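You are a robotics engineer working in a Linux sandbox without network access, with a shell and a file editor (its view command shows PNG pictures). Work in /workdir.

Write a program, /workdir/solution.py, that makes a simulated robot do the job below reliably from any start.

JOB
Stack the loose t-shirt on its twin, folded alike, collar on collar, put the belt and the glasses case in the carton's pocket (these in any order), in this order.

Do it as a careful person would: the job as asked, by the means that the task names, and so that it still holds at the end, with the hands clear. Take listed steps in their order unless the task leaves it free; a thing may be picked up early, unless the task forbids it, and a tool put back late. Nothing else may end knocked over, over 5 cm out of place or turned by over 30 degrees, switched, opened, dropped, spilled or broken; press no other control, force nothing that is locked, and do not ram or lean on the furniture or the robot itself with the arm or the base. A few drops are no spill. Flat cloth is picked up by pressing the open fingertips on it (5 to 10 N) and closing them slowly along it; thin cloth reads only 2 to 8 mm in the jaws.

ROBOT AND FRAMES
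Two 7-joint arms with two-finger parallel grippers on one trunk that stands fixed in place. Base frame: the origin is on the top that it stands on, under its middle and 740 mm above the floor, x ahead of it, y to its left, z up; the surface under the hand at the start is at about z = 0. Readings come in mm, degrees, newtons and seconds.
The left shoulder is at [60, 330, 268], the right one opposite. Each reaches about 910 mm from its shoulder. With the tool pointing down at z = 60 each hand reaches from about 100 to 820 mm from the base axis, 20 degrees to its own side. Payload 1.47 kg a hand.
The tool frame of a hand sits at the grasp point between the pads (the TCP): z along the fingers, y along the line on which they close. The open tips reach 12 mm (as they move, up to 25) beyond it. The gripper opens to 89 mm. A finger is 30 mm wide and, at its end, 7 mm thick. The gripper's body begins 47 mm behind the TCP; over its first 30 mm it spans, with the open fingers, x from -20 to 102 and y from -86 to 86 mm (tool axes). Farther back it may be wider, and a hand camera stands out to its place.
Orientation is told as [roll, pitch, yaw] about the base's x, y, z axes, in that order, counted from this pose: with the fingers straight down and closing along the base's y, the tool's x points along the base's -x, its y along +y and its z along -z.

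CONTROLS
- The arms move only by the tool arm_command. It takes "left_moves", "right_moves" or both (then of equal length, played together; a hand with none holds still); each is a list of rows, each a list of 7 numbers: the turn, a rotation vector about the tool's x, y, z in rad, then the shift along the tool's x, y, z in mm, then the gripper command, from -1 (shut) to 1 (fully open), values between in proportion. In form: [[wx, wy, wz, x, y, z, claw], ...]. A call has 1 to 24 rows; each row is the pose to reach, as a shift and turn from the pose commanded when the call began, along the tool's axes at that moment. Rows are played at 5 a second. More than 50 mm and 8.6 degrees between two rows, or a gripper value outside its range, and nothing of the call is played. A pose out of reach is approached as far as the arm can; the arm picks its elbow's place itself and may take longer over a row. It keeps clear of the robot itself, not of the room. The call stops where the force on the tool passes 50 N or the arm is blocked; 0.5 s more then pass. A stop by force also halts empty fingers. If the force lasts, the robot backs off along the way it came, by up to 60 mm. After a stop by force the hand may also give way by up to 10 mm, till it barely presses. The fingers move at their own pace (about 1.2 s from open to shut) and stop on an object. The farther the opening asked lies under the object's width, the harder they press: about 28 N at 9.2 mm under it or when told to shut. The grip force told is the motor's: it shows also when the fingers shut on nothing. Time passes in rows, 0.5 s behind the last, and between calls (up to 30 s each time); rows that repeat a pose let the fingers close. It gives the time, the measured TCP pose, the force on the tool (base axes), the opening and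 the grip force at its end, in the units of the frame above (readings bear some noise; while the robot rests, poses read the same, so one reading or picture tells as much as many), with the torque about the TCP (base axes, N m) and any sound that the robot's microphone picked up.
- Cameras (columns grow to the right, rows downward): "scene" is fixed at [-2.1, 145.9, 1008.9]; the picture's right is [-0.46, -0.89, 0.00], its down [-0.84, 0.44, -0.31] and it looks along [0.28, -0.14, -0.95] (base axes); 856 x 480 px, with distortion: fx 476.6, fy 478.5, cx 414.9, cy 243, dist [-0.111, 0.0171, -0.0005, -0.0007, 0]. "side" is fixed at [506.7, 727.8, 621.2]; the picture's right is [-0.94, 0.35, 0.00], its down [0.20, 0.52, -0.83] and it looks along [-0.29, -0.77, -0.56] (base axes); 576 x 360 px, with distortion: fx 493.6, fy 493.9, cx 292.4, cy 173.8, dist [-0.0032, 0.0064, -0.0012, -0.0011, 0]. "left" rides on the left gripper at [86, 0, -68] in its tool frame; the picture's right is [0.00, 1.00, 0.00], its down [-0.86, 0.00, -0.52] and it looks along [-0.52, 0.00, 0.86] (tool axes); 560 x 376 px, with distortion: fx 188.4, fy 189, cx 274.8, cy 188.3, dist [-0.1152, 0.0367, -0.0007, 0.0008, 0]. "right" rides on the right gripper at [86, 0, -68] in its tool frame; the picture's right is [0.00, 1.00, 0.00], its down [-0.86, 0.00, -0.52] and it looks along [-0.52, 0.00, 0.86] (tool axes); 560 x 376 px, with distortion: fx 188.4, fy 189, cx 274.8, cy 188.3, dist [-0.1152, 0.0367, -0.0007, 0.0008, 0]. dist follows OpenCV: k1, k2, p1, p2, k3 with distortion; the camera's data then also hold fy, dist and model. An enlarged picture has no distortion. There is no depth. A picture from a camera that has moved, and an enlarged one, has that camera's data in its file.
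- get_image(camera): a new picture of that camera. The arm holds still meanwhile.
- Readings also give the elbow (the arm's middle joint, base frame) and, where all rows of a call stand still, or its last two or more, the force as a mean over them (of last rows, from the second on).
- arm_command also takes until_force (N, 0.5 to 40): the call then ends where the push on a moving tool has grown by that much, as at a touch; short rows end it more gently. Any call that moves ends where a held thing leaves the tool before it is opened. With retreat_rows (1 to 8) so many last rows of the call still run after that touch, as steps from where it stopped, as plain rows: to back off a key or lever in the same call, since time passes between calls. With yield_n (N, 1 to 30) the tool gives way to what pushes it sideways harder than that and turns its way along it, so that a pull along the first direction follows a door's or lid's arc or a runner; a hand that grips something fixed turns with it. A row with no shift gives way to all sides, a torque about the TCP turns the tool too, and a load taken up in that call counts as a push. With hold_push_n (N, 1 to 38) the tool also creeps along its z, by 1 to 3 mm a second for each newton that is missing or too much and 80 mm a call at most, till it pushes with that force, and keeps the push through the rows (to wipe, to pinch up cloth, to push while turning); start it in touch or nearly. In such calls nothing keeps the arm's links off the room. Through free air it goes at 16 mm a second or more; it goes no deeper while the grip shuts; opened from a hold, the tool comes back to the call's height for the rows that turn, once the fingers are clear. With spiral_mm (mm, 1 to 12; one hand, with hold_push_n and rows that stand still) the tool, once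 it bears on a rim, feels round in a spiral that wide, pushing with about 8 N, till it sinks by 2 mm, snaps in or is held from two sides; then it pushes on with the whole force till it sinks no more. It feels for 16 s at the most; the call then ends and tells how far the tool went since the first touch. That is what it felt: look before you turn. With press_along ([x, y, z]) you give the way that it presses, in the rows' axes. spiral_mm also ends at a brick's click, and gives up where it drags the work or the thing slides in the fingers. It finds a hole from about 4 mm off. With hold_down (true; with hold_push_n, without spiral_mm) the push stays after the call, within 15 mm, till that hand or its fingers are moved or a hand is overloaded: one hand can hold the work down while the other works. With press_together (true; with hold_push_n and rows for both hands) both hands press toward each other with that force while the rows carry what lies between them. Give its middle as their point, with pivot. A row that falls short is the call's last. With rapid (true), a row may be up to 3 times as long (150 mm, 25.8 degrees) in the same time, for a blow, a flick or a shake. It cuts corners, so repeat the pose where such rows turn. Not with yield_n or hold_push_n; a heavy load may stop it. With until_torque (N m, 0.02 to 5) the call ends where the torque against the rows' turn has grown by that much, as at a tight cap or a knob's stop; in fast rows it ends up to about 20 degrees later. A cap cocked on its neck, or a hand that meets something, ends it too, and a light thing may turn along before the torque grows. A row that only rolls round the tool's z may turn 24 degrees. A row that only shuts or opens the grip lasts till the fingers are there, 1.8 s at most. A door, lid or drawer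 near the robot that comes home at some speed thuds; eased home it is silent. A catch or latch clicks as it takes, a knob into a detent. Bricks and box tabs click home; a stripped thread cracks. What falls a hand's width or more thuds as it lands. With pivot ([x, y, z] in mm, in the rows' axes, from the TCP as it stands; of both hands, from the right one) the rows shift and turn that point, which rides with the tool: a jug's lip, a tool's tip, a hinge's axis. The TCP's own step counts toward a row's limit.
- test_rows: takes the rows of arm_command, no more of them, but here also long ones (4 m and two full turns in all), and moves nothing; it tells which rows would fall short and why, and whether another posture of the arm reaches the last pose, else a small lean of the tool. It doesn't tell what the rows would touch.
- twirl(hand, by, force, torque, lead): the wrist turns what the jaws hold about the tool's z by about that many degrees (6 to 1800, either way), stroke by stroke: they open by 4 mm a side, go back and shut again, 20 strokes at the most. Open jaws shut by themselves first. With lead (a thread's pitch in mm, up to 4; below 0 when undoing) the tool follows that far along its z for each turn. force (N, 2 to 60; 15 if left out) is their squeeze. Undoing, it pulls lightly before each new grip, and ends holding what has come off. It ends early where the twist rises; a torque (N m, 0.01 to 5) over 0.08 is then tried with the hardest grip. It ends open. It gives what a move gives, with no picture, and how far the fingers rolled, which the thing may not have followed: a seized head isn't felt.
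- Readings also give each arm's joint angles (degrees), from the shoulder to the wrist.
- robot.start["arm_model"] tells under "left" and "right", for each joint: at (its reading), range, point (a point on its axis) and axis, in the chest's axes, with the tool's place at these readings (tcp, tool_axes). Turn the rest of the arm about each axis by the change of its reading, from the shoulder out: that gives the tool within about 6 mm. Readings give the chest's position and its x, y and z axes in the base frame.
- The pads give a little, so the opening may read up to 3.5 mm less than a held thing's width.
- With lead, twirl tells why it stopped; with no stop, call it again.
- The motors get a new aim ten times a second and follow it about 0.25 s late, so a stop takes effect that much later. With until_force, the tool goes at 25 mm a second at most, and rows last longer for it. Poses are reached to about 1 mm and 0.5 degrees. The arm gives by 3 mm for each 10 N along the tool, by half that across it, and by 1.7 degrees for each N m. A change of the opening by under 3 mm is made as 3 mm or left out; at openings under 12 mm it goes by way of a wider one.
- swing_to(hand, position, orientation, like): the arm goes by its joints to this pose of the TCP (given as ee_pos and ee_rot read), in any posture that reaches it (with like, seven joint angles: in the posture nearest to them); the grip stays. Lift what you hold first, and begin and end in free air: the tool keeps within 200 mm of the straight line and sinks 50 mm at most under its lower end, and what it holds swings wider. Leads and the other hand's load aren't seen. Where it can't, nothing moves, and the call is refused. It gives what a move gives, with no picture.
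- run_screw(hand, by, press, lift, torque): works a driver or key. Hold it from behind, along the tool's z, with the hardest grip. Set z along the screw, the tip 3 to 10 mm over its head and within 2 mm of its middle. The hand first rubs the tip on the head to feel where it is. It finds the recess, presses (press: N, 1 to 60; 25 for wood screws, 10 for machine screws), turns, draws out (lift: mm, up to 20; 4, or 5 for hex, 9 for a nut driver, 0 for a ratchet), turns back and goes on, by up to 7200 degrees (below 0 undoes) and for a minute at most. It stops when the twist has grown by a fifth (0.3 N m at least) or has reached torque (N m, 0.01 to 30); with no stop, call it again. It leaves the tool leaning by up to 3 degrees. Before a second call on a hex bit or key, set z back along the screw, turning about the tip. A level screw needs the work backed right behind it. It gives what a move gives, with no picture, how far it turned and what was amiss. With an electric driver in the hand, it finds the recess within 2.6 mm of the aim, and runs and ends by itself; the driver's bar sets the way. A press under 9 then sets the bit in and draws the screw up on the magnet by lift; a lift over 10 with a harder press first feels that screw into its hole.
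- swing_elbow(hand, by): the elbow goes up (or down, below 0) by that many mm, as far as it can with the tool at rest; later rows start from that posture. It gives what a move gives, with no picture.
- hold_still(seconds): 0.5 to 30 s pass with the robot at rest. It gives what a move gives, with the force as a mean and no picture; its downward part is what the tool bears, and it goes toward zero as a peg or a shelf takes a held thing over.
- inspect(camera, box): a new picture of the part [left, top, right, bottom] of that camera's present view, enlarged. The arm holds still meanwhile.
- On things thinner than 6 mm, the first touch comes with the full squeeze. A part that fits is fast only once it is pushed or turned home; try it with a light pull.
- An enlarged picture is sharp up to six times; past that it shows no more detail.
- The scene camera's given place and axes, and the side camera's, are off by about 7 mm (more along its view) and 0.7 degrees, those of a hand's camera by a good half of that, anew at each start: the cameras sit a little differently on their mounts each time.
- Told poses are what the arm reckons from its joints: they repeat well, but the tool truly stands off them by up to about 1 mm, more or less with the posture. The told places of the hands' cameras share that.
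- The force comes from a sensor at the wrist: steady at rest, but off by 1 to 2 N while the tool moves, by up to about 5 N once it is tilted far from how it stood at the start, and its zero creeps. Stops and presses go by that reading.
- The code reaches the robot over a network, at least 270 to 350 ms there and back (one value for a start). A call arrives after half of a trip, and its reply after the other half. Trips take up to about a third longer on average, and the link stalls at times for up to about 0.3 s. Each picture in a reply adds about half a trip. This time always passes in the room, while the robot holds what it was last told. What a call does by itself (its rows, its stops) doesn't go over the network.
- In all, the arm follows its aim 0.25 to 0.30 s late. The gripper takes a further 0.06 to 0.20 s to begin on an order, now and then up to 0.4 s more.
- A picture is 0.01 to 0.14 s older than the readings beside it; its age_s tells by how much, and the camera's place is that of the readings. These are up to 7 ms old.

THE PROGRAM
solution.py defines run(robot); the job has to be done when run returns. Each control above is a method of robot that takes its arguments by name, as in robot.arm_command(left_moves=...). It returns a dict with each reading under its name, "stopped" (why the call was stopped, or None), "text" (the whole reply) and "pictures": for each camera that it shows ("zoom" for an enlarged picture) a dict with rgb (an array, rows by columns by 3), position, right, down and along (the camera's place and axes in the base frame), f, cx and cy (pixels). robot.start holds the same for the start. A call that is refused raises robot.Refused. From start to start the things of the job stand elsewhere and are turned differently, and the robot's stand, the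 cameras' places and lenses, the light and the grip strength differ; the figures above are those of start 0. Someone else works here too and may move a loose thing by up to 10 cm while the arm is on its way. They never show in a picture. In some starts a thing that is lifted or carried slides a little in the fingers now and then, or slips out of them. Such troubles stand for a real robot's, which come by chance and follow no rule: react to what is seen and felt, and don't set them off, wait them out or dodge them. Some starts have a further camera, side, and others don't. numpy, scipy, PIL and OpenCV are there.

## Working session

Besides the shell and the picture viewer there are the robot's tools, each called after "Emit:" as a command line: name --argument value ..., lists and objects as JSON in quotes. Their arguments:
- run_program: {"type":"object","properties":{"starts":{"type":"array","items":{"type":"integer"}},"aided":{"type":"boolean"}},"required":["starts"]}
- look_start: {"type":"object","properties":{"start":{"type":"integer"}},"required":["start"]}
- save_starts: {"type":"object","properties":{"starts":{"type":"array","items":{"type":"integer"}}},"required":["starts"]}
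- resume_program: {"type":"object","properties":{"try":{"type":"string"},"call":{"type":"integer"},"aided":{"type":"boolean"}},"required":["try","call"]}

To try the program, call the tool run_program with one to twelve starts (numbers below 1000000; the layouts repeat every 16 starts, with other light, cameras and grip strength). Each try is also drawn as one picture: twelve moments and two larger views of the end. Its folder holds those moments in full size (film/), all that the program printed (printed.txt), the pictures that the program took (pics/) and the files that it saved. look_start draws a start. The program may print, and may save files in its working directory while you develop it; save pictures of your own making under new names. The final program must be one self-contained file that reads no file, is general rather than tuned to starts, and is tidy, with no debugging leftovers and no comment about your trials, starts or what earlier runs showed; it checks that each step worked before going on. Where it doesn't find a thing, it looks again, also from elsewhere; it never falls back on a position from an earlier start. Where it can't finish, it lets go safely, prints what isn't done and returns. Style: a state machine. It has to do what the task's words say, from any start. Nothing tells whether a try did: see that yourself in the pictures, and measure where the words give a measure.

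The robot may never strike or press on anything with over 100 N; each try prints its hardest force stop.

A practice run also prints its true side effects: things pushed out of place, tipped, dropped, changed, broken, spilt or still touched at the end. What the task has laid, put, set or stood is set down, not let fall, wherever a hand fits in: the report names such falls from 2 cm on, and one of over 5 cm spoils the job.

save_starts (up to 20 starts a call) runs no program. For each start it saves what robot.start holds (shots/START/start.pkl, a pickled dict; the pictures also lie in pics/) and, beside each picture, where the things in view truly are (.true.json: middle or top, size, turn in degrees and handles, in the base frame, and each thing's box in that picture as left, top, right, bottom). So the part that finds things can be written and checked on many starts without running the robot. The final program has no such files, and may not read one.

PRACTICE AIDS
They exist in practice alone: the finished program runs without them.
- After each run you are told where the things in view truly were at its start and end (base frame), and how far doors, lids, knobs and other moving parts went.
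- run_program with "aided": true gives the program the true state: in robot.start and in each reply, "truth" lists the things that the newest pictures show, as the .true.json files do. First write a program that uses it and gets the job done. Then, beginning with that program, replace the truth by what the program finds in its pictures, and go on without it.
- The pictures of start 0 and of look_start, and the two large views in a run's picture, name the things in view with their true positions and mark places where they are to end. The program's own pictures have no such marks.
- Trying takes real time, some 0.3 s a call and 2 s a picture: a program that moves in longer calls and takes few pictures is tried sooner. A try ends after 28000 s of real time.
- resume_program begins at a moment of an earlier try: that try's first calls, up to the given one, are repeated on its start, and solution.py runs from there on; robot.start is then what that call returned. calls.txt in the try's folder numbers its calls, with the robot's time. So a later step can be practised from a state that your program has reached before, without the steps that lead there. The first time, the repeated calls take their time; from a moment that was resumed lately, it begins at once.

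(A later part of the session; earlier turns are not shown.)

```bash
cd /workdir; cat dev/core.py; cat dev/see.py
```

```text
from collections import Counter
from contextlib import suppress

import cv2
import numpy as np
from scipy.spatial.transform import Rotation

HANDS = ("left", "right")
SIDE = {"left": 1, "right": -1}
DOWN = np.diag([-1.0, 1.0, -1.0])
TIP = 25.0
GRIPPER = np.array([[102, 22, -72], [102, -22, -72], [102, 22, -115], [102, -22, -115],
                    [20, 70, -75], [20, -70, -75], [-20, 70, -75], [-20, -70, -75]])
WRIST_BEHIND, WRIST_RADIUS = 290, 58
CAMERA_AT = np.array([86.0, 0.0, -68.0])
CAMERA_AXES = np.array([[0, 1, 0], [-0.857, 0, -0.515], [-0.515, 0, 0.857]])


class Trouble(Exception):
    """A step did not go as planned."""


def heading(deg):
    return np.array([np.cos(np.radians(deg)), np.sin(np.radians(deg))])


def bearing(v):
    return float(np.degrees(np.arctan2(v[1], v[0])))


def wrap(deg, period=360):
    return (deg + period / 2) % period - period / 2


def norm(v):
    return float(np.linalg.norm(v))


def at(xy, z):
    return np.array([xy[0], xy[1], z], float)


def rotation(yaw, lean):
    tilt = Rotation.from_rotvec([lean[1], -lean[0], 0], degrees=True)
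    return (tilt * Rotation.from_euler("z", yaw, degrees=True)).as_matrix() @ DOWN


def turn_between(a, b):
    return float(np.degrees(np.arccos(np.clip((np.trace(a.T @ b) - 1) / 2, -1, 1))))


def bulk(turn):
    """How far the gripper and the wrist stand out beyond the fingertips, along the base's x."""
    return max((GRIPPER @ turn[0]).max(), WRIST_RADIUS - WRIST_BEHIND * turn[0, 2])


class Arms:
    """Moves the hands. A hand's state is [x, y, z of the shut fingertips, yaw, lean x, lean y, opening]."""

    def __init__(self, robot):
        self.robot = robot
        self.reply = robot.start
        self.shoulder = {h: np.array([60.0, 330.0 * SIDE[h], 268.0]) for h in HANDS}
        self.aim, self.state = {}, {}
        self.inner, self.wall = 165.0, np.inf
        for h in HANDS:
            opening = self.opening(h)
            self.state[h] = np.array([0, 0, 0, 0, 0, 0, opening if opening > 15 else 0.0])
            self.resync(h)

    def opening(self, h):
        return self.reply[h + "_opening"]

    def force(self, h):
        return np.array(self.reply[h + "_contact_force"], float)

    def tension(self):
        """How hard what hangs between the two hands pulls each of them inward."""
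        return (self.force("right")[1] - self.force("left")[1]) / 2

    def measured(self, h):
        turn = Rotation.from_euler("xyz", self.reply[h + "_ee_rot"], degrees=True)
        return np.array(self.reply[h + "_ee_pos"], float), turn.as_matrix() @ DOWN

    def tip(self, h):
        return self.state[h][:3].copy()

    def azimuth(self, h, xy):
        return bearing(np.asarray(xy)[:2] - self.shoulder[h][:2])

    def unwound(self, h, xy, yaw):
        """The yaw counted so that the wrist gets there without passing its end stop."""
        back = self.azimuth(h, xy) + 180 * SIDE[h]
        return back + wrap(yaw - back)

    def lean(self, h, tip, yaw, wish=(0, 0)):
        """The lean nearest to the wished one that keeps the wrist in reach and the hand off the wall."""
        wish, outward = np.asarray(wish, float), heading(self.azimuth(h, tip))
        aside = wish - (wish @ outward) * outward
        length = 272 * np.cos(np.radians(norm(aside)))
        t = np.radians(np.arange(-40, 60.1, 0.25))
        flat = norm(tip[:2] - self.shoulder[h][:2]) - length * np.sin(t) - 76 * np.cos(t)
        span = np.hypot(np.hypot(flat, 272 * np.sin(np.radians(norm(aside)))),
                        tip[2] + length * np.cos(t) - 76 * np.sin(t) - self.shoulder[h][2])
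        miss = np.maximum(span - 628, 0) + np.maximum(self.inner - flat, 0)
        lean = aside + np.degrees(t[np.argmin(miss + np.abs(t - np.radians(wish @ outward)))]) * outward
        while lean[0] < 45 and tip[0] + bulk(rotation(yaw, lean)) > self.wall - 8:
            lean[0] += 0.5
        return lean

    def pose(self, h, state):
        turn = rotation(state[3], self.lean(h, state[:3], state[3], state[4:6]))
        return state[:3] - TIP * turn[:, 2], turn

    def resync(self, h):
        place, turn = self.aim[h] = self.measured(h)
        tip, z = place + TIP * turn[:, 2], turn[:, 2]
        lean = np.degrees(np.arccos(np.clip(-z[2], -1, 1))) * heading(bearing(z))
        upright = rotation(0, lean).T @ turn
        self.state[h][:6] = [*tip, self.unwound(h, tip, -bearing(upright[:, 0])), *lean]

    def rejoin(self, h):
        """A stop may leave the hand leaning as its state cannot tell; this turns it back about its tips."""
        *row, claw = self.moves({h: [self.state[h]]})[h + "_moves"][0]
        count = int(max(norm(row[:3]) / 0.05, norm(row[3:]) / 10))
        if count:
            rows = [[v * (i + 1) / count for v in row] + [claw] for i in range(count)]
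            self.reply = self.robot.arm_command(**{h + "_moves": rows})
            self.resync(h)

    def grip_pose(self, h, xy, closing):
        """Yaw and lean for a pinch: near the wished line of closing, with both fingertips equally low."""
        outward = self.azimuth(h, xy) + 180
        options = [(abs(off) + 2 * abs(tilt) + 0.02 * abs(wrap(yaw - outward)), yaw, tilt)
                   for off in range(-90, 90, 6) for yaw in (closing + 90 + off, closing - 90 + off)
                   for tilt in range(-56, 17, 4) if abs(wrap(yaw - outward)) < 150]
        for _, yaw, tilt in sorted(options):
            wish = tilt * heading(yaw)
            if all(norm(self.lean(h, at(xy + shift * heading(yaw + 90), 0), yaw, wish) - wish) < 0.4
                   for shift in (-12, 12)):
                return yaw, wish
        raise Trouble("a place is out of the %s hand's reach" % h)

    def goal(self, h, last, tip=None, yaw=None, lean=None, opening=None):
        state = last.copy()
        if tip is not None:
            state[:3] = tip
        if yaw is not None:
            state[3] = self.unwound(h, state[:2], yaw)
        if lean is not None:
            state[4:6] = lean
        if opening is not None:
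            state[6] = opening
        return state

    def plan(self, paths, step):
        """Rows of states for each hand, through the way points (dicts for goal)."""
        now = {h: self.state[h] for h in paths}
        rows = {h: [] for h in paths}
        for points in zip(*paths.values()):
            then = {h: self.goal(h, now[h], **p) for h, p in zip(paths, points)}
            count = max(1, *(int(np.ceil(max(norm((then[h] - now[h])[:3]) / step,
                                             norm((then[h] - now[h])[3:6]) / 8))) for h in paths))
            while True:
                leg = {h: np.linspace(now[h], then[h], count + 1) for h in paths}
                if all(self.smooth(h, leg[h]) for h in paths):
                    break
                count += 1
            for h in paths:
                rows[h] += list(leg[h][1:])
            now = then
        return rows

    def smooth(self, h, states):
        poses = [self.pose(h, s) for s in states]
        return all(norm(b[0] - a[0]) < 48 and turn_between(a[1], b[1]) < 8.2 for a, b in zip(poses, poses[1:]))

    def moves(self, rows):
        moves = {}
        for h, states in rows.items():
            origin, axes = self.aim[h]
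            moves[h + "_moves"] = []
            for state in states:
                place, turn = self.pose(h, state)
                row = [*Rotation.from_matrix(axes.T @ turn).as_rotvec(), *(axes.T @ (place - origin)),
                       np.clip(state[6] / 44.4 - 1, -1, 1)]
                moves[h + "_moves"].append([float(v) for v in row])
        return moves

    def play(self, rows, **options):
        self.reply = self.robot.arm_command(**self.moves(rows), **options)
        for h, states in rows.items():
            self.state[h] = states[-1].copy()
            self.aim[h] = self.pose(h, states[-1])

    def arrived(self, h):
        place, turn = self.measured(h)
        return norm(place - self.aim[h][0]) < 9 and turn_between(turn, self.aim[h][1]) < 4

    def move(self, paths, step=45):
        rows = self.plan(paths, step)
        count = len(next(iter(rows.values())))
        for part in np.array_split(np.arange(count), -(-count // 24)):
            self.play({h: [rows[h][i] for i in part] for h in rows})
            if self.reply["stopped"] or not all(self.arrived(h) for h in rows):
                for h in rows:
                    self.resync(h)
                raise Trouble("a move ended early (%s)" % (self.reply["stopped"] or "out of reach"))

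    def go(self, h, tip=None, step=45, **rest):
        self.move({h: [dict(tip=tip, **rest)]}, step)

    def can(self, paths):
        rows = self.plan(paths, 45)
        picks = np.unique(np.linspace(0, len(next(iter(rows.values()))) - 1, 24).round().astype(int))
        reply = self.robot.test_rows(**self.moves({h: [rows[h][i] for i in picks] for h in rows}))
        return "fall short" not in reply["text"]

    def feel_down(self, h, z, force=5):
        """Lowers the hand to z or to a touch, and tells the height that it came to."""
        step = max(8, (self.tip(h)[2] - z) / 16)
        self.play(self.plan({h: [dict(tip=at(self.tip(h), z))]}, step), until_force=force)
        self.resync(h)
        return self.tip(h)[2]

    def swing(self, h, tip, yaw, lean=(0, 0)):
        """Goes there by the joints, into the plain posture with the elbow up."""
        state = self.goal(h, self.state[h], tip, yaw, lean)
        place, turn = self.pose(h, state)
        azimuth = SIDE[h] * self.azimuth(h, tip)
        like = [-azimuth, 0, 0, 100, 0, 80, SIDE[h] * float(state[3]) - azimuth - 180]
        angles = Rotation.from_matrix(turn @ DOWN).as_euler("xyz", degrees=True)
        self.reply = self.robot.swing_to(hand=h, position=place.tolist(), orientation=angles.tolist(), like=like)
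        self.state[h], self.aim[h] = state, (place, turn)
        if self.reply["stopped"] or not self.arrived(h):
            self.resync(h)
            raise Trouble("a swing ended early")

    def rise(self, hands, z):
        for _ in range(3):
            hands = [h for h in hands if self.tip(h)[2] < z - 5]
            if not hands:
                return
            with suppress(Trouble):
                self.move({h: [dict(tip=at(self.tip(h), z))] for h in hands})
        raise Trouble("a hand cannot rise")

    def straighten(self, h):
        """Brings an arm whose elbow has wandered back to the plain posture."""
        angles = self.reply[h + "_joint angles"]
        if abs(angles[2]) > 50 or abs(angles[4]) > 70:
            self.swing(h, self.tip(h), self.state[h][3], self.state[h][4:6])

    def holds_cloth(self, h, least=0.9):
        return self.state[h][6] < 1 and self.opening(h) > least

    def pinch(self, grips, opening, push=7, top=3, least=0.9):
        """Pinches up cloth. grips: hand -> (place, yaw, lean, side of the finger that stays put or None)."""
        for wider in (0, 8, 16):
            self.pinch_once(grips, opening + wider, push + wider / 8, top)
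            grips = {h: grip for h, grip in grips.items() if not self.holds_cloth(h, least if wider < 16 else 0.9)}
            if not grips:
                return
            self.let_go(grips, opening, 30)
        raise Trouble("the fingers caught no cloth")

    def pinch_once(self, grips, opening, push, top):
        start = {h: at(xy + 9 * np.sin(np.radians(lean)), top + 6 + 9 * np.sin(np.radians(norm(lean))))
                 for h, (xy, yaw, lean, still) in grips.items()}
        self.move({h: [dict(tip=at(start[h], np.clip(self.tip(h)[2], 40, 115)), yaw=grips[h][1], lean=grips[h][2],
                            opening=opening), dict(tip=start[h])] for h in grips})
        rows = {}
        for h, (xy, yaw, lean, still) in grips.items():
            across = heading(yaw + 90)
            shift = 0 * across if still is None else across * np.sign(across @ still) * opening / 2
            parts = [0, 0, 0, 0, 0, 0.17, 0.33, 0.5, 0.67, 0.83, 1, 1, 1]
            rows[h] = [self.goal(h, self.state[h], start[h] + at(shift * p + across * 0.3 * (i % 2), 0),
                                 opening=opening * (1 - p)) for i, p in enumerate(parts)]
        self.play(rows, hold_push_n=push)
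        if self.reply["stopped"]:
            for h in grips:
                self.resync(h)
            self.let_go(grips, opening, 30)
            return
        for h in grips:
            place, turn = self.aim[h]
            sunk = (self.measured(h)[0] - place - 0.8 * self.force(h)) @ turn[:, 2]
            self.aim[h] = (place + sunk * turn[:, 2], turn)
            self.state[h][:3] += sunk * turn[:, 2]

    def carry(self, paths, step=45):
        self.move(paths, step)
        if not all(self.holds_cloth(h) for h in paths):
            raise Trouble("the cloth slipped out")

    def let_go(self, hands, opening=26, rise=70):
        self.move({h: [dict(opening=opening)] * 2 for h in hands})
        self.move({h: [dict(tip=self.tip(h) + [0, 0, up]) for up in (20, rise)] for h in hands})

    def slide_off(self, hands, way, opening, run, up):
        """Opens the hands and draws them off the way that the cloth is to lie."""
        self.move({h: [dict(opening=opening), dict(tip=self.tip(h) + at(way * run, up)),
                       dict(tip=self.tip(h) + at(way * (run + 14), 80))] for h in hands}, 20)


def project(camera, points):
    p = np.atleast_2d(points) - camera["position"]
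    depth = np.maximum(p @ camera["along"], 1e-3)
    x, y = p @ camera["right"] / depth, p @ camera["down"] / depth
    if "dist" in camera:
        k1, k2, p1, p2, k3 = camera["dist"]
        r = np.minimum(x * x + y * y, 3.0)
        x, y = x * k + 2 * p1 * x * y + p2 * (r + 2 * x * x), y * k + p1 * (r + 2 * y * y) + 2 * p2 * x * y
    return np.stack([camera["f"] * x + camera["cx"], camera.get("fy", camera["f"]) * y + camera["cy"]], -1)


class Frame:
    """A place and a heading on the table; local coordinates are (ahead, to the left)."""

    def __init__(self, origin, angle):
        self.origin, self.angle = np.array(origin[:2], float), float(angle)
        self.ahead, self.left = heading(angle), heading(angle + 90)

    def point(self, ahead, left):
        return self.origin + ahead * self.ahead + left * self.left

    def local(self, points):
        return (np.asarray(points)[..., :2] - self.origin) @ np.stack([self.ahead, self.left], -1)


class Box(Frame):
    """The smallest rectangle round some points, headed as near to the given angle as it can be."""

    def __init__(self, points, angle=0):
        tilt = cv2.minAreaRect(np.asarray(points, np.float32))[2]
        super().__init__((0, 0), angle + wrap(tilt - angle, 90))
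        local = self.local(points)
        self.origin = self.point(*(local.min(0) + local.max(0)) / 2)
        self.size = np.ptp(local, axis=0)
        self.outline = points

    def gap(self, points):
        """How far points lie outside of the rectangle; below 0 inside."""
        over = np.abs(self.local(points)) - self.size / 2
        return np.linalg.norm(np.maximum(over, 0), axis=-1) + np.minimum(over.max(-1), 0)


def area(outline):
    return cv2.contourArea(outline.astype(np.float32))


def disc(size):
    return cv2.getStructuringElement(cv2.MORPH_ELLIPSE, (size, size))


def table_colour(rgb):
    rgb = cv2.GaussianBlur(rgb.astype(np.float32), (0, 0), 1).reshape(-1, 3)
    pale = rgb[(np.ptp(rgb, axis=1) < 0.3 * rgb.max(1)) & (rgb.max(1) < 250)]
    return np.median(pale[pale.sum(1) >= np.median(pale.sum(1))], axis=0)


class Plan:
    """A picture redrawn as the level plane at height z seen from above, a pixel to the millimetre."""

    def __init__(self, camera, white, middle, half, z):
        rows, columns = (np.arange(-h, h + 1) + int(m) for m, h in zip(middle, half))
        self.xy = np.stack(np.meshgrid(rows, columns, indexing="ij"), -1).astype(float)
        points = np.insert(self.xy.reshape(-1, 2), 2, z, axis=1)
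        pixels = project(camera, points).astype(np.float32).reshape(self.xy.shape)
        self.seen = ((pixels > 1) & (pixels < np.array(camera["rgb"].shape[1::-1]) - 2)).all(-1)
        rgb = cv2.remap(camera["rgb"], pixels, None, cv2.INTER_LINEAR).astype(np.float32)
        r, g, b = np.moveaxis(cv2.GaussianBlur(rgb, (0, 0), 1) / white, -1, 0)
        self.light = (r + g + b) / 3
        red, yellow = (r - g) / (r + g + 0.02), (g - b) / (g + b + 0.02)
        self.shirt = (yellow > 0.3) & (red > 0) & (red < 0.3) & (self.light > 0.18)
        self.card = (red > 0.06) & (red < 0.2) & (yellow > 0.8 * red) & (yellow < 0.3)
        self.sail = (red > 0.32) & (self.light > 0.25)
        self.teal = (red < -0.15) & (yellow < 0.01) & (yellow > 0.35 * red)
        self.leather = (red > 0.06) & (red < 0.25) & (yellow > 0.1 * red) & (yellow < 0.75 * red)
        self.coloured = (np.hypot(red, yellow) > 0.06) & (self.light > 0.15)

    def outlines(self, mask, least, join=1, trim=3):
        """Outlines of the mask's patches, largest first, with gaps joined and narrow spurs trimmed."""
        mask = cv2.morphologyEx(mask.astype(np.uint8), cv2.MORPH_CLOSE, disc(join))
        cv2.drawContours(mask, cv2.findContours(mask, cv2.RETR_EXTERNAL, cv2.CHAIN_APPROX_NONE)[0], -1, 1, -1)
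        mask = cv2.morphologyEx(mask, cv2.MORPH_OPEN, disc(trim))
        found = [self.xy[c[:, 0, 1], c[:, 0, 0]]
                 for c in cv2.findContours(mask, cv2.RETR_EXTERNAL, cv2.CHAIN_APPROX_NONE)[0]]
        return sorted((c for c in found if area(c) > least), key=area, reverse=True)

    def pixels(self, points):
        index = np.round(points - self.xy[0, 0]).astype(int)
        return tuple(np.clip(index, 0, np.array(self.seen.shape) - 1).T)

    def whole(self, outline):
        inner = cv2.erode(self.seen.astype(np.uint8), disc(9), borderValue=0)
        return bool(inner[self.pixels(outline)].all())

    def within(self, outline):
        corners = np.round(outline - self.xy[0, 0]).astype(np.int32)[:, ::-1]
        return cv2.fillPoly(np.zeros(self.seen.shape, np.uint8), [corners], 1) > 0


def find_carton(plan):
    """Cloth may hang over the carton, and small things may stand against it."""
    for outline in plan.outlines(plan.card | plan.shirt, 60000, join=5, trim=61):
        card = plan.card & (cv2.dilate(plan.within(outline).astype(np.uint8), disc(5)) > 0)
        parts = plan.outlines(card, 1500, trim=9)
        if parts:
            box = Box(np.vstack(parts))
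            if np.abs(box.size - CARTON).max() < 30 and plan.whole(box.outline):
                return box


def find_wall(plan):
    """The wall behind the table meets it in a dark line."""
    light = np.percentile(plan.light, 70, axis=1).astype(np.float32)[:, None]
    dip = cv2.morphologyEx(light, cv2.MORPH_BLACKHAT, np.ones((61, 1), np.uint8))
    return plan.xy[np.argmax(dip), 0, 0] - 10 if dip.max() > 0.04 else plan.xy[-1, 0, 0]


def find_case(plan):
    for outline in plan.outlines(plan.teal, 2500, join=7, trim=9):
        box = Box(outline)
        if box.size[1] > box.size[0]:
            box = Box(outline, box.angle + 90)
        if 100 < box.size[0] < 170 and 30 < box.size[1] < 85:
            return box


def find_belt(plan):
    for outline in plan.outlines(plan.leather, 1200, join=13, trim=21):
        box = Box(outline)
        if box.size.min() > 38 and box.size.max() < 90:
            return box
```

```bash
cd /workdir; cat dev/dbg2.py; cat dev/seq.py; cat dev/pile.py; cat dev/st.py; cat dev/sheet.py; cat dev/edlib.py; ls runs | tail -14; ls runs/029_start344
```

```text
import time, pickle, os, sys
def LOG(*a):
    with open('log.txt','a') as f: print(*[np.round(x,1).tolist() if isinstance(x,(np.ndarray,np.floating,float)) else x for x in a],file=f)
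def startno(): return int(os.getcwd().split('start')[-1].split('_')[0])
class Spy:
    def __init__(s,robot):
        s.r=robot; s.start=robot.start; s.Refused=robot.Refused; s.n=0; s.last=robot.start; s.tag=''; s.job=None
    def __getattr__(s,name):
        def call(**kw):
            t0=time.time(); r=getattr(s.r,name)(**kw); s.n+=1
            if name in('get_image','inspect'):
                p=dict(next(iter(r['pictures'].values()))); p['truth']=r.get('truth'); p['cam']=kw['camera']; E=s.job.eyes[kw['camera']]; p['white']=E.white; p['bias']=E.bias.copy(); p['yaw']=s.job.arms.state[kw['camera']][3]
                fr=sys._getframe(); names=[]
                while fr: names.append(fr.f_code.co_name); fr=fr.f_back
                st=names[names.index('run')-1]
                f='p%03d_%s'%(s.n,s.tag or st); s.tag=''; pickle.dump(p,open(f+'.pkl','wb'))
                want=[np.array(t[k]).astype(int).tolist() for t in r.get('truth') or [] if 'neck' in t and st in('read_shirt','check_stack') for k in('own_corners','neck','corners','top_z')]
                want+=[(t['name'][:4],t['centre'],t['yaw'],t['tilt']) for t in r.get('truth') or [] if t['name'] in ('belt','glasses case') and st in('find_thing','grasp','stow','check_pocket')]
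                LOG(s.n,'pic',f,str(want).replace(', ',',').replace('.0',''))
            elif name=='test_rows': LOG(s.n,name,r['text'][:300])
            else:
                s.last=r
                hs=[h for h in HANDS if h+'_moves' in kw or kw.get('hand')==h]
                extra=[l[:200] for l in r['text'].split('\n') if not l.startswith(('left_','right_','chest','time')) and 'joints allow' not in l]
                LOG(s.n,'push' if 'hold_push_n' in kw else name[:5],'t=%.0f'%r['time_s'],*[f"{h[0]}{np.round(r[h+'_ee_pos']).astype(int).tolist()} F{np.round(r[h+'_contact_force']).astype(int).tolist()} o{r[h+'_opening']} j{np.round(r[h+'_joint angles']).astype(int).tolist()}".replace(', ',',') for h in hs],*extra)
            return r
        return call
def SNAP(job,h,tag):
    if tag in SNAPS: job.robot.tag=tag; job.robot.inspect(camera=h,box=[150,130,410,330])
def side_view(job,tag):
    c=job.twin().origin
    job.eye.go(c+(20,-260),yaw=90,lean=-15,height=230); job.robot.tag=tag; job.eye.close(c,(150,130),40)
class Stop(BaseException): pass
TUNE={}
def AFTER(job):
    side_view(job,'side1')
    if TUNE.get('stop'): raise Stop
SNAPS='g'
def run(robot):
    try:
        TUNE.update(VARIANT(startno())); LOG(globals().get("F",{}).get(startno()))
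        spy=Spy(robot); spy.job=J=Job(spy)
        if TUNE.get('things'):
            def skip(): J.stacked=J.laid=J.neat=True; return J.find_thing
            J.read_shirt=skip
        if TUNE.get('hook'): TUNE['hook'](J)
        J.run()
    except Stop: pass
    except Exception as e:
        import traceback; LOG(traceback.format_exc()); print('EXC',repr(e))
# seq.py out cols run start... : read_shirt pictures after the first trouble
import sys,glob,subprocess,re
out,cols,run=sys.argv[1:4]; fs=[]
for n in sys.argv[4:]:
    d=glob.glob('runs/%s_start%s'%(run,n))[0]; L=open(d+'/log.txt').read(); m=re.search('TROUBLE|== take_back|== turn_over',L); L=L[m.start() if m else 0:]
    fs+=[d+'/'+f+'.pkl' for f in re.findall(r'p\d+_read_shirt',L)]
subprocess.run(['python3','dev/raw.py',out,cols,'270','0.17']+fs)
# pile.py RUN : last pile against the twin
import sys,glob,pickle,numpy as np,cv2
sys.path.insert(0,'/workdir'); import solution as S
def plan(f,bias):
    p=pickle.load(open(f,'rb'))
    H,W=p['rgb'].shape[:2]; r=p['along']+p['right']*(W/2-p['cx'])/p['f']+p['down']*(H/2-p['cy'])/p['f']; t=(45-p['position'][2])/r[2]; c=(p['position']+t*r)[:2]
    return S.Plan(dict(p,position=p['position']-S.at(S.Frame((0,0),p['yaw']).point(*p['bias'][:2]),p['bias'][2])),p['white'],c,(215,235),45)
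A=[]
for d in sorted(glob.glob('runs/%s_start*'%sys.argv[1])):
    fs=sorted(glob.glob(d+'/p*_check_stack.pkl'))
    if not fs: continue
    P=plan(sorted(glob.glob(d+'/p*_calibrate.pkl'))[-1],0); C=S.find_carton(P); o=[o for o in P.outlines(P.shirt,25000) if C.gap(o).max()<0][0]
    T=S.Box(C.origin+(o-C.origin)*460/435); tp=C.local(T.origin); ta=T.angle-C.angle
    P=plan(fs[-1],0); C=S.find_carton(P); F=S.Frame(C.point(*tp),C.angle); o=P.outlines(P.shirt,20000)[0]; L=F.local(o)
    sail=P.xy[P.sail&P.within(o)]; n=S.Shirt(P,o,C.angle+180).neck()
    v=[*(L.max(0)-T.size/2),*(-L.min(0)-T.size/2),*(F.local(n) if n is not None else (np.nan,)*2),*F.local(sail.mean(0))]; A.append(v)
    print(d[5:],'twin',T.size.round(),'front,left,back,right',np.round(v[:4]).astype(int),'tips',np.round(v[4:6]),'sail',np.round(v[6:]),'rise',np.round(v[4]-v[6]))
print(np.nanmean(A,0).round(1),np.nanstd(A,0).round(1))
import sys,re,glob
run=sys.argv[1]
for d in sorted(glob.glob(f'runs/{run}_start*'),key=lambda d:int(d.split('start')[1])):
    L=open(d+'/log.txt').read(); f=lambda t:re.sub(r'\.\d','',t).replace(', ',',')
    op=re.findall(r'== lift_strip\n(?:.*\n){3}\d+ push .*? o([\d.]+) .*? o([\d.]+)',L)
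    print(d.split('start')[1],' '.join(a+'x'+b for a,b in re.findall(r'shirt \w+ .* L (\d+).* W (\d+)',L)[3:]),op[-1:],' | '.join(f(t) for t in re.findall(r'stack over (.*sail .*?\])',L)),'tips',[f(t) for t in re.findall(r'tips (.*)',L)][-1:],'top',*re.findall(r'pic p\d+_check_stack .*,(\d+)\]\n',L),[t[:70] for t in re.findall(r'TROUBLE (.*)',L)] or '')
# sheet.py run what out : what = state whose preceding picture is shown (last one), or 'final' / 'side'
import sys,glob,re,os,subprocess
run,what,out=sys.argv[1:4]; crop=sys.argv[4] if len(sys.argv)>4 else '0.25'
exec(open('/workdir/runs/'+sorted(os.path.basename(d) for d in glob.glob(f'/workdir/runs/{run}_*'))[0]+'/solution.py').read().split('STARTS=')[1].split('\n')[0].join(['S=','']))
L=[]
for s in S:
    d=f'runs/{run}_start{s}'
    if not os.path.exists(d): continue
    last=None; pick=None
    for l in open(d+'/log.txt'):
        m=re.match(r'\d+ pic (\S+)',l)
        if m:
            if m[1][5:]==what: pick=m[1]
            if 'read_shirt' in m[1] or what in('pat',): last=m[1]
        if l.startswith('== '+what) and what not in('check_stack',): pick=last
    if pick: L.append(f'{d}/{pick}.pkl')
subprocess.run(['python3','dev/raw.py',out,'6','300',crop]+L)
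class Ed:
    def __init__(s,f): s.f=f; s.s=open(f).read()
    def rep(s,a,b,n=1):
        assert s.s.count(a)==n,(a,s.s.count(a)); s.s=s.s.replace(a,b)
    def between(s,a,b,new):
        i=s.s.index(a); j=s.s.index(b,i); s.s=s.s[:i]+new+s.s[j:]
    def save(s): open(s.f,'w').write(s.s)
028_start315
028_start328
029_start323
029_start324
029_start326
029_start329
029_start330
029_start331
029_start332
029_start333
029_start334
029_start335
029_start337
029_start344
calls.txt
film
film.png
log.txt
p003_survey.pkl
p005_survey.pkl
p007_calibrate.pkl
p009_calibrate.pkl
p011_calibrate.pkl
p013_find_room.pkl
p015_find_room.pkl
p017_read_shirt.pkl
p037_read_shirt.pkl
p048_read_shirt.pkl
p059_read_shirt.pkl
p070_read_shirt.pkl
p072_fetch_carton.pkl
p080_fetch_carton.pkl
p082_read_shirt.pkl
p084_fetch_carton.pkl
p101_return_carton.pkl
p103_return_carton.pkl
p105_return_carton.pkl
p107_return_carton.pkl
p109_return_carton.pkl
p111_return_carton.pkl
p113_return_carton.pkl
p115_return_carton.pkl
p117_return_carton.pkl
p119_return_carton.pkl
p122_return_carton.pkl
p124_return_carton.pkl
p126_return_carton.pkl
p128_return_carton.pkl
p130_return_carton.pkl
p132_return_carton.pkl
p134_return_carton.pkl
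p136_return_carton.pkl
p138_return_carton.pkl
p140_return_carton.pkl
p143_return_carton.pkl
p145_return_carton.pkl
p147_return_carton.pkl
p149_return_carton.pkl
p151_return_carton.pkl
p153_return_carton.pkl
p155_return_carton.pkl
p157_return_carton.pkl
p159_return_carton.pkl
p161_return_carton.pkl
p164_return_carton.pkl
p166_return_carton.pkl
p168_return_carton.pkl
p170_return_carton.pkl
p172_return_carton.pkl
p174_return_carton.pkl
p176_return_carton.pkl
p178_return_carton.pkl
p181_return_carton.pkl
p183_return_carton.pkl
p185_return_carton.pkl
p187_return_carton.pkl
p189_return_carton.pkl
p191_return_carton.pkl
p193_return_carton.pkl
p195_return_carton.pkl
p197_return_carton.pkl
p199_return_carton.pkl
p202_return_carton.pkl
p204_return_carton.pkl
p206_return_carton.pkl
p208_return_carton.pkl
p210_return_carton.pkl
p212_return_carton.pkl
p214_return_carton.pkl
p216_return_carton.pkl
p218_return_carton.pkl
p220_return_carton.pkl
p223_return_carton.pkl
p225_return_carton.pkl
p227_return_carton.pkl
p229_return_carton.pkl
p231_return_carton.pkl
p233_return_carton.pkl
p235_return_carton.pkl
p237_return_carton.pkl
p239_return_carton.pkl
p241_return_carton.pkl
p244_finish.pkl
p246_finish.pkl
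p248_finish.pkl
p250_finish.pkl
p252_finish.pkl
p254_finish.pkl
p256_finish.pkl
p258_finish.pkl
p260_finish.pkl
p262_finish.pkl
pics
printed.txt
solution.py
```

```bash
cd /workdir; python3 dev/st.py 029; python3 dev/pile.py 029; grep -h "^half" runs/029_start*/log.txt | tr '\n' ';'; python3 dev/seq.py /tmp/a.png 7 029 330 337; cat dev/raw.py
```

```text
323 261x418 297x319 430x320 []  tips [] top ["Trouble('injected slip')"]
324 250x417 419x312 []  tips [] top ["Trouble('injected slip')"]
326 432x251 433x217 287x306 233x442 352x325 421x322 []  tips [] top ["Trouble('injected slip')"]
329 435x257 428x178 229x298 414x150 298x389 305x312 421x324 [('8.9', '5.7')] [[-3,9],[10,3]] sail [-3,7] | [[-3,6],[7,3]] sail [-3,7] tips ['[105,-5]'] top 
330 159x400 255x411 349x380 348x360 292x374 322x326 412x317 159x378 241x452 386x170 []  tips [] top ["Trouble('a move ended early (out of reach)')"]
331 431x255 434x180 434x181 279x252 332x180 304x385 292x400 305x375 307x313 389x318 378x324 381x326 [('7.3', '6.5')] [[21,-4],[-6,7]] sail [12,2] | [[18,-4],[-6,7]] sail [12,2] | [[18,-3],[-5,7]] sail [12,2] tips ['[123,-1]'] top ['Trouble("the fingers did not get round the carton\'s wall")']
332 428x320 []  tips [] top ['moved', "Trouble('the fingers caught no cloth')"]
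333 432x322 []  tips [] top ['moved', "Trouble('the fingers caught no cloth')"]
334 430x324 []  tips [] top ['moved', "Trouble('a move ended early (stopped in row 5 (left hand): the force o"]
335 435x252 432x181 428x181 [('7.2', '6.0')] [[16,6],[-8,2]] sail [24,7] | [[17,6],[-8,2]] sail [24,7] | [[20,6],[-8,4]] sail [24,5] tips ['[125,-9]'] top ['moved', "Trouble('the fingers caught no cloth')"]
337 142x410 289x370 301x331 394x327 395x329 396x327 392x328 387x326 386x334 376x348 360x363 []  tips [] top 
344 432x255 432x184 432x185 [('6.5', '5.6')]  tips [] top ["Trouble('injected slip')", "Trouble('the carton is not seen whole')", "Trouble('the carton is not seen whole')", "Trouble('the carton is not seen whole')", "Trouble('the carton is not seen whole')", "Trouble('the carton is not seen whole')", "Trouble('the carton is not seen whole')", "Trouble('the carton is not seen whole')"]
029_start329 twin [220. 181.] front,left,back,right [-4  7  7  3] tips [106.  -6.] sail [-22.   8.] rise 128.0
029_start331 twin [221. 182.] front,left,back,right [19 -3 -6  8] tips [124.  -2.] sail [-7.  2.] rise 131.0
029_start335 twin [219. 181.] front,left,back,right [20  6 -8  5] tips [126.  -9.] sail [5. 6.] rise 120.0
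[ 11.7   3.2  -2.3   5.2 118.4  -5.5  -7.8   5.3] [10.9  4.6  6.6  1.8  9.1  3.  11.4  2.2]
half 224.0 0.8;half 200.0 3.2;half 176.0 3.2;half 208 2.0;half 208.0 2.7;half 176 3.4;half 208 1.4;half 208.0 1.2;half 216.0 0.7;half 208 1.2;half 208.0 3.1;half 216.0 2.0;half 208.0 1.0;half 208.0 3.2;half 208 1.2;half 184.0 4.2;half 224.0 0.8;half 208.0 1.0;half 208 1.2;half 208 1.0;half 208 1.2;half 208 0.8;half 208 1.0;half 224.0 0.6;half 208.0 2.3;half 208 1.2;# raw.py out cols width crop files.pkl
import pickle,cv2,sys,numpy as np
a=sys.argv; cols=int(a[2]); W=int(a[3]); cr=float(a[4]); ims=[]
for f in a[5:]:
    im=pickle.load(open(f,'rb'))['rgb'][...,::-1] if f.endswith('pkl') else cv2.imread(f)
    h,w=im.shape[:2]; im=im[:,int(w*cr):w-int(w*cr)]; im=np.clip(im*(150/np.percentile(im,80)),0,255).astype(np.uint8)
    k=W/im.shape[1]; im=cv2.resize(im,None,fx=k,fy=k,interpolation=cv2.INTER_AREA)[:,:W]; im=np.pad(im,((0,0),(0,W-im.shape[1]),(0,0)))
    cv2.putText(im,f.replace('runs/','').replace('start','')[:-4],(3,12),0,.45,(0,255,0),1); ims.append(im)
H=max(i.shape[0] for i in ims); ims=[np.pad(i,((0,H-i.shape[0]),(0,0),(0,0))) for i in ims]
while len(ims)%cols: ims.append(ims[0]*0)
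cv2.imwrite(a[1],np.vstack([np.hstack(ims[i:i+cols]) for i in range(0,len(ims),cols)]))
```

View /tmp/a.png

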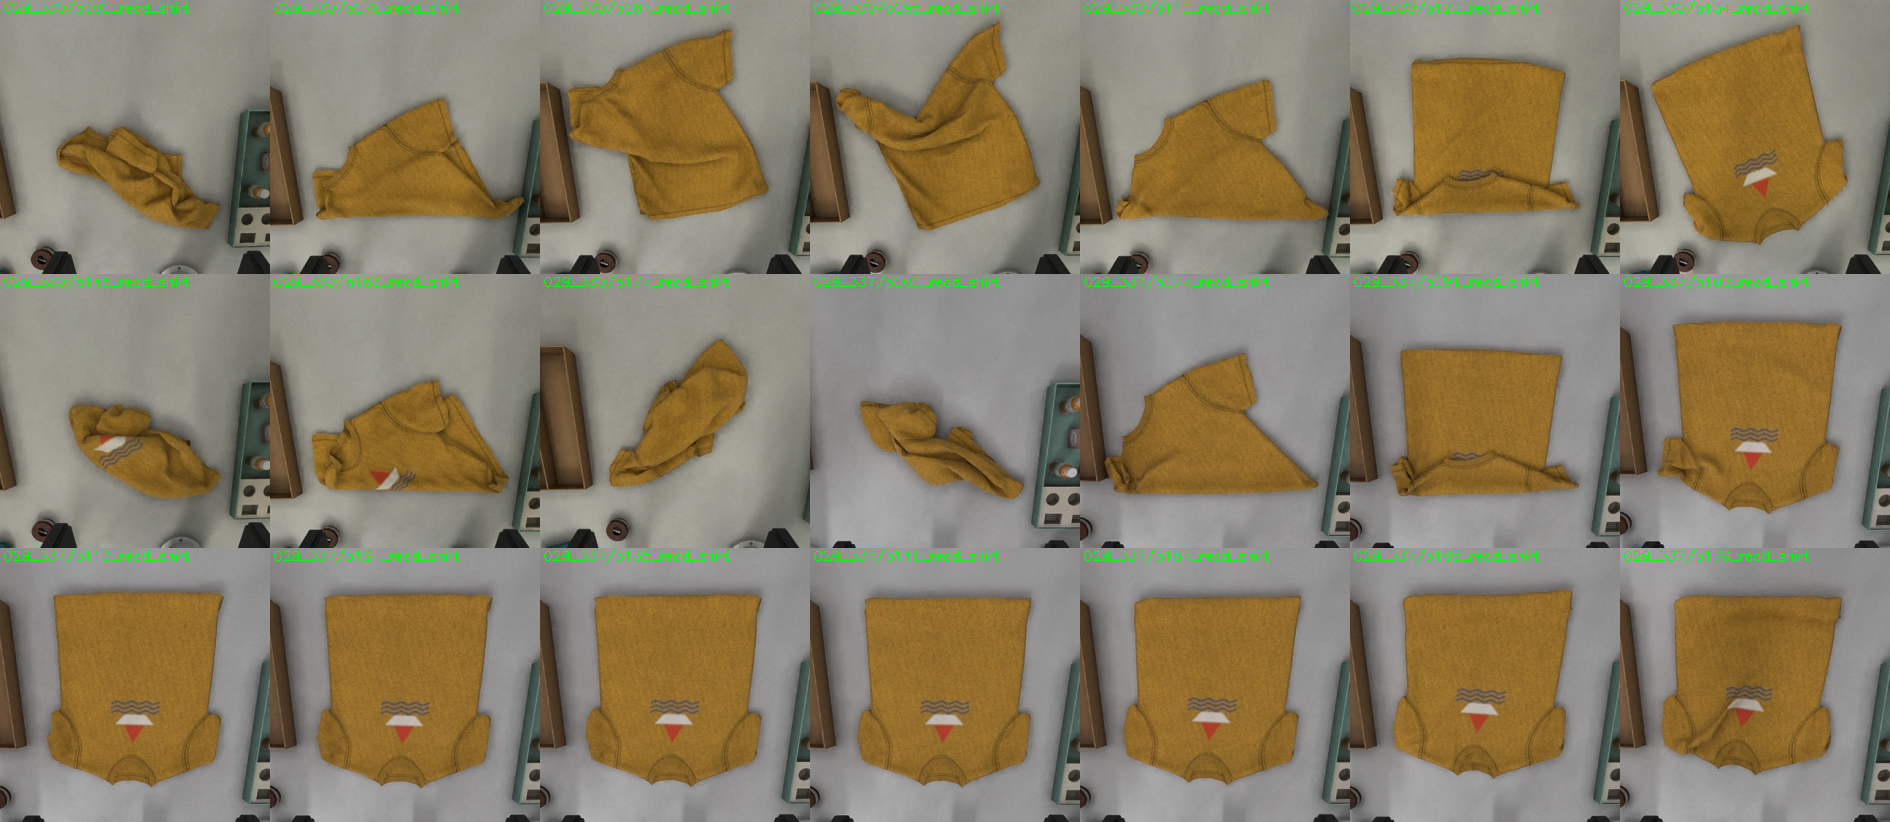

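```bash
cd /workdir; python3 dev/raw.py /tmp/b.png 4 450 0.15 $(for s in 329 331 335; do ls runs/029_start$s/p*check_stack.pkl | tail -1; done) runs/029_start344/p101_return_carton.pkl $(for s in 329 331 335; do ls runs/029_start$s/p*side1.pkl | tail -1; done) runs/029_start344/p103_return_carton.pkl; grep -n -B6 -A6 "did not get round" runs/029_start331/log.txt | cut -c1-220; grep -n -B8 "TROUBLE" runs/029_start330/log.txt | cut -c1-260
```

```text
142-tips [123.0, -3.5]
143-== return_carton
144-102 arm_c t=249 l[355,298,398] F[0,0,0] o87.9 j[-36,-52,23,128,22,87,-18]
145-103 pic p103_return_carton []
146-104 arm_c t=251 l[423,138,181] F[0,1,0] o29.9 j[-50,-28,72,132,31,62,5]
147-105 arm_c t=257 l[424,138,51] F[0,0,0] o29.9 j[-79,-26,109,139,40,39,1]
148:TROUBLE Trouble("the fingers did not get round the carton's wall")
149-== recover
150-106 arm_c t=259 l[424,139,194] F[0,0,0] o29.9 j[-48,-28,69,131,29,63,6]
151-107 swing t=262 l[380,440,325] F[0,0,0] o29.9 j[-18,-28,0,127,0,80,-19]
152-108 arm_c t=264 r[380,-470,331] F[0,0,0] o40.0 j[-28,-25,4,124,2,81,-25]
153-109 arm_c t=266 r[380,-469,390] F[0,0,0] o40.0 j[-28,-24,3,113,1,90,-25]
154-110 swing t=267 r[380,-470,325] F[0,0,0] o40.0 j[-23,-25,-1,125,0,80,-23]
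212-163 pic p163_read_shirt []
213-shirt x [518.0, -195.0] 0.0 L 241.0 W 452.0 A 71466.0 False True [[48, 98], [224, 176], [226, 231]]
214-== flatten
215-164 arm_c t=514 l[362,6,197] F[0,0,0] o87.6 j[58,-3,-10,126,-1,57,-20] r[461,-237,197] F[-1,0,0] o30.0 j[-75,-49,73,128,48,77,43]
216-165 arm_c t=516 l[403,5,35] F[0,0,0] o29.6 j[58,20,-14,128,9,34,-31] r[501,-238,37] F[0,0,0] o30.0 j[-96,-53,104,127,64,59,36]
217-166 push t=525 l[404,4,27] F[0,0,7] o4.0 j[57,21,-13,128,10,32,-31] r[502,-238,28] F[-2,0,7] o5.6 j[-97,-53,106,127,66,58,36]
218-167 arm_c t=529 l[297,-70,492] F[0,0,-1] o2.4 j[66,8,-8,62,1,110,-13] r[380,-317,493] F[-1,0,0] o3.6 j[-73,-37,40,92,25,116,44]
219-168 arm_c t=531 l[142,-121,484] F[0,0,0] o2.4 j[77,5,2,68,0,107,8] r[207,-380,482] F[0,0,0] o3.6 j[-65,-40,22,102,6,132,25] left hand out of reach, approached as far as the arm can: row 5 (row 5: the arm would meet the other arm; short by 26.0 mm and 0.0 d
220:TROUBLE Trouble('a move ended early (out of reach)')ls: cannot access 'runs/029_start329/p*side1.pkl': No such file or directory
ls: cannot access 'runs/029_start331/p*side1.pkl': No such file or directory
```

View /tmp/b.png

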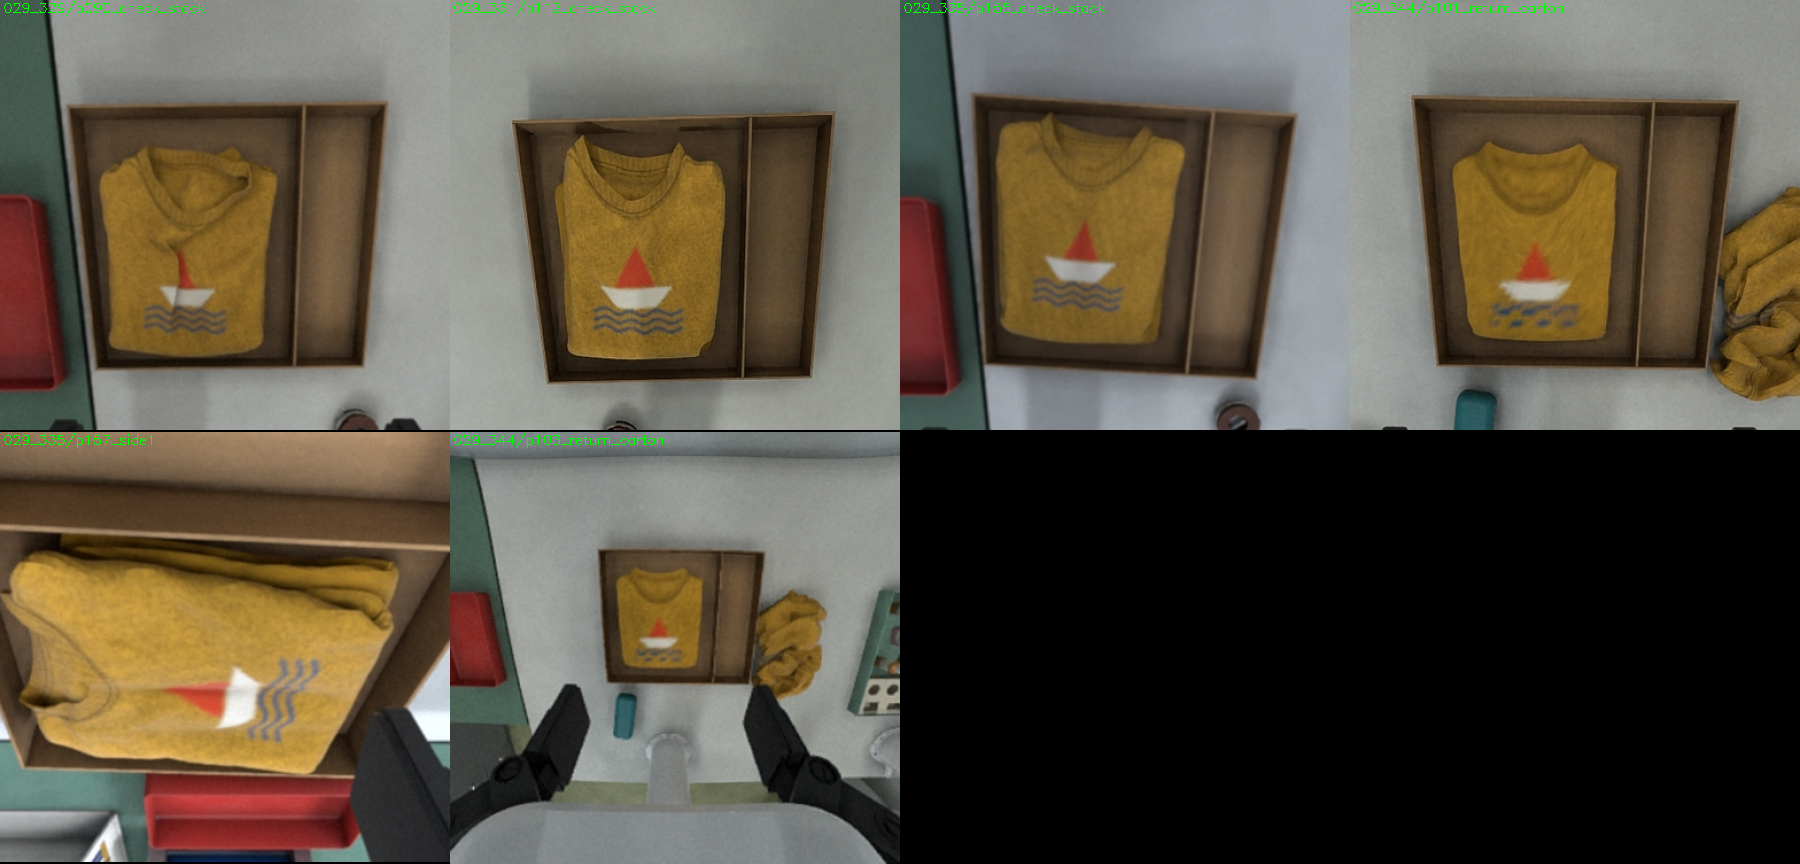

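```bash
cd /workdir; awk '/== lift_strip/{f=1} f{print} /== return_carton/{if(f)exit}' runs/029_start329/log.txt | cut -c1-200; python3 dev/sheet.py 027 check_stack /tmp/c.png 0.2; ls runs/029_start329/*.pkl
```

```text
== lift_strip
73 swing t=181 l[228,42,175] F[0,0,0] o88.3 j[15,-31,42,147,24,59,134]
74 swing t=184 r[244,-208,174] F[0,0,0] o25.7 j[-12,-59,40,160,32,79,89]
75 arm_c t=187 l[231,-19,36] F[0,0,0] o56.4 j[7,13,54,145,-22,29,173] r[240,-149,36] F[0,0,0] o55.6 j[6,-21,49,170,35,29,108]
76 push t=190 l[263,-20,29] F[2,1,14] o8.9 j[10,16,48,142,-26,29,173] r[270,-146,29] F[-2,2,11] o5.7 j[-3,-13,51,167,27,23,109]
77 arm_c t=195 l[486,-2,480] F[0,0,0] o5.7 j[13,24,42,49,-18,107,140] r[496,-135,480] F[0,0,0] o5.1 j[-7,11,39,63,-8,108,116]
== land_strip
78 arm_c t=201 l[518,344,475] F[0,0,0] o5.7 j[-28,4,28,71,-2,105,90] r[511,203,471] F[0,0,-1] o5.1 j[28,33,41,49,-27,73,149]
79 arm_c t=205 l[322,343,246] F[0,0,0] o5.7 j[-28,-47,20,150,15,76,72] r[324,211,246] F[0,0,0] o5.1 j[33,32,44,79,-22,78,167]
== check_landing
80 pic p080_check_landing []
81 pic p081_check_landing []
landing [1.1, 7.1]
== fold_over
82 arm_c t=210 l[446,343,81] F[0,0,1] o5.7 j[-33,-7,33,157,14,16,78] r[447,212,83] F[0,0,0] o5.1 j[36,46,30,82,-41,55,170]
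83 arm_c t=214 l[500,344,161] F[0,0,0] o29.7 j[-34,-10,32,143,10,32,81] r[501,212,161] F[0,0,0] o30.5 j[36,48,31,66,-38,67,160]
== stroke
84 arm_c t=215 l[424,344,90] F[0,0,0] o0.0 j[-34,-13,34,158,17,24,76] r[425,212,90] F[0,0,0] o0.0 j[35,45,33,83,-38,57,169]
85 arm_c t=218 l[537,345,104] F[0,0,0] o0.0 j[-37,6,35,138,-8,23,95] r[538,212,104] F[0,0,0] o0.0 j[37,56,28,60,-38,63,157]
86 arm_c t=220 l[458,404,260] F[0,0,0] o0.0 j[-41,-16,27,126,8,68,73] r[460,152,260] F[0,0,0] o0.0 j[25,37,40,68,-23,83,152]
== check_stack
87 arm_c t=224 l[369,235,397] F[0,0,0] o87.5 j[-12,-44,19,128,13,80,3] r[380,-470,330] F[0,0,0] o0.0 j[-17,-25,-5,124,-2,81,-22]
88 pic p088_check_stack []
stack over [[-3.4, 9.0], [10.6, 3.5]] sail [-3.2, 7.6] -1.9 
tips [105.7, -5.6]
== pat
== check_stack
89 arm_c t=226 l[369,235,397] F[0,0,0] o87.5 j[-12,-44,19,128,13,80,3]
90 pic p090_check_stack []
stack over [[-3.7, 6.9], [7.0, 3.1]] sail [-3.3, 7.7] -1.9 
tips [105.6, -5.6]
== return_carton
runs/029_start329/p003_survey.pkl
runs/029_start329/p005_survey.pkl
runs/029_start329/p007_calibrate.pkl
runs/029_start329/p009_calibrate.pkl
runs/029_start329/p011_calibrate.pkl
runs/029_start329/p013_find_room.pkl
runs/029_start329/p015_find_room.pkl
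runs/029_start329/p017_read_shirt.pkl
runs/029_start329/p038_read_shirt.pkl
runs/029_start329/p049_read_shirt.pkl
runs/029_start329/p060_read_shirt.pkl
runs/029_start329/p070_read_shirt.pkl
runs/029_start329/p072_fetch_carton.pkl
runs/029_start329/p080_check_landing.pkl
runs/029_start329/p081_check_landing.pkl
runs/029_start329/p088_check_stack.pkl
runs/029_start329/p090_check_stack.pkl
runs/029_start329/p104_read_shirt.pkl
runs/029_start329/p115_read_shirt.pkl
runs/029_start329/p130_read_shirt.pkl
runs/029_start329/p143_read_shirt.pkl
runs/029_start329/p154_read_shirt.pkl
```

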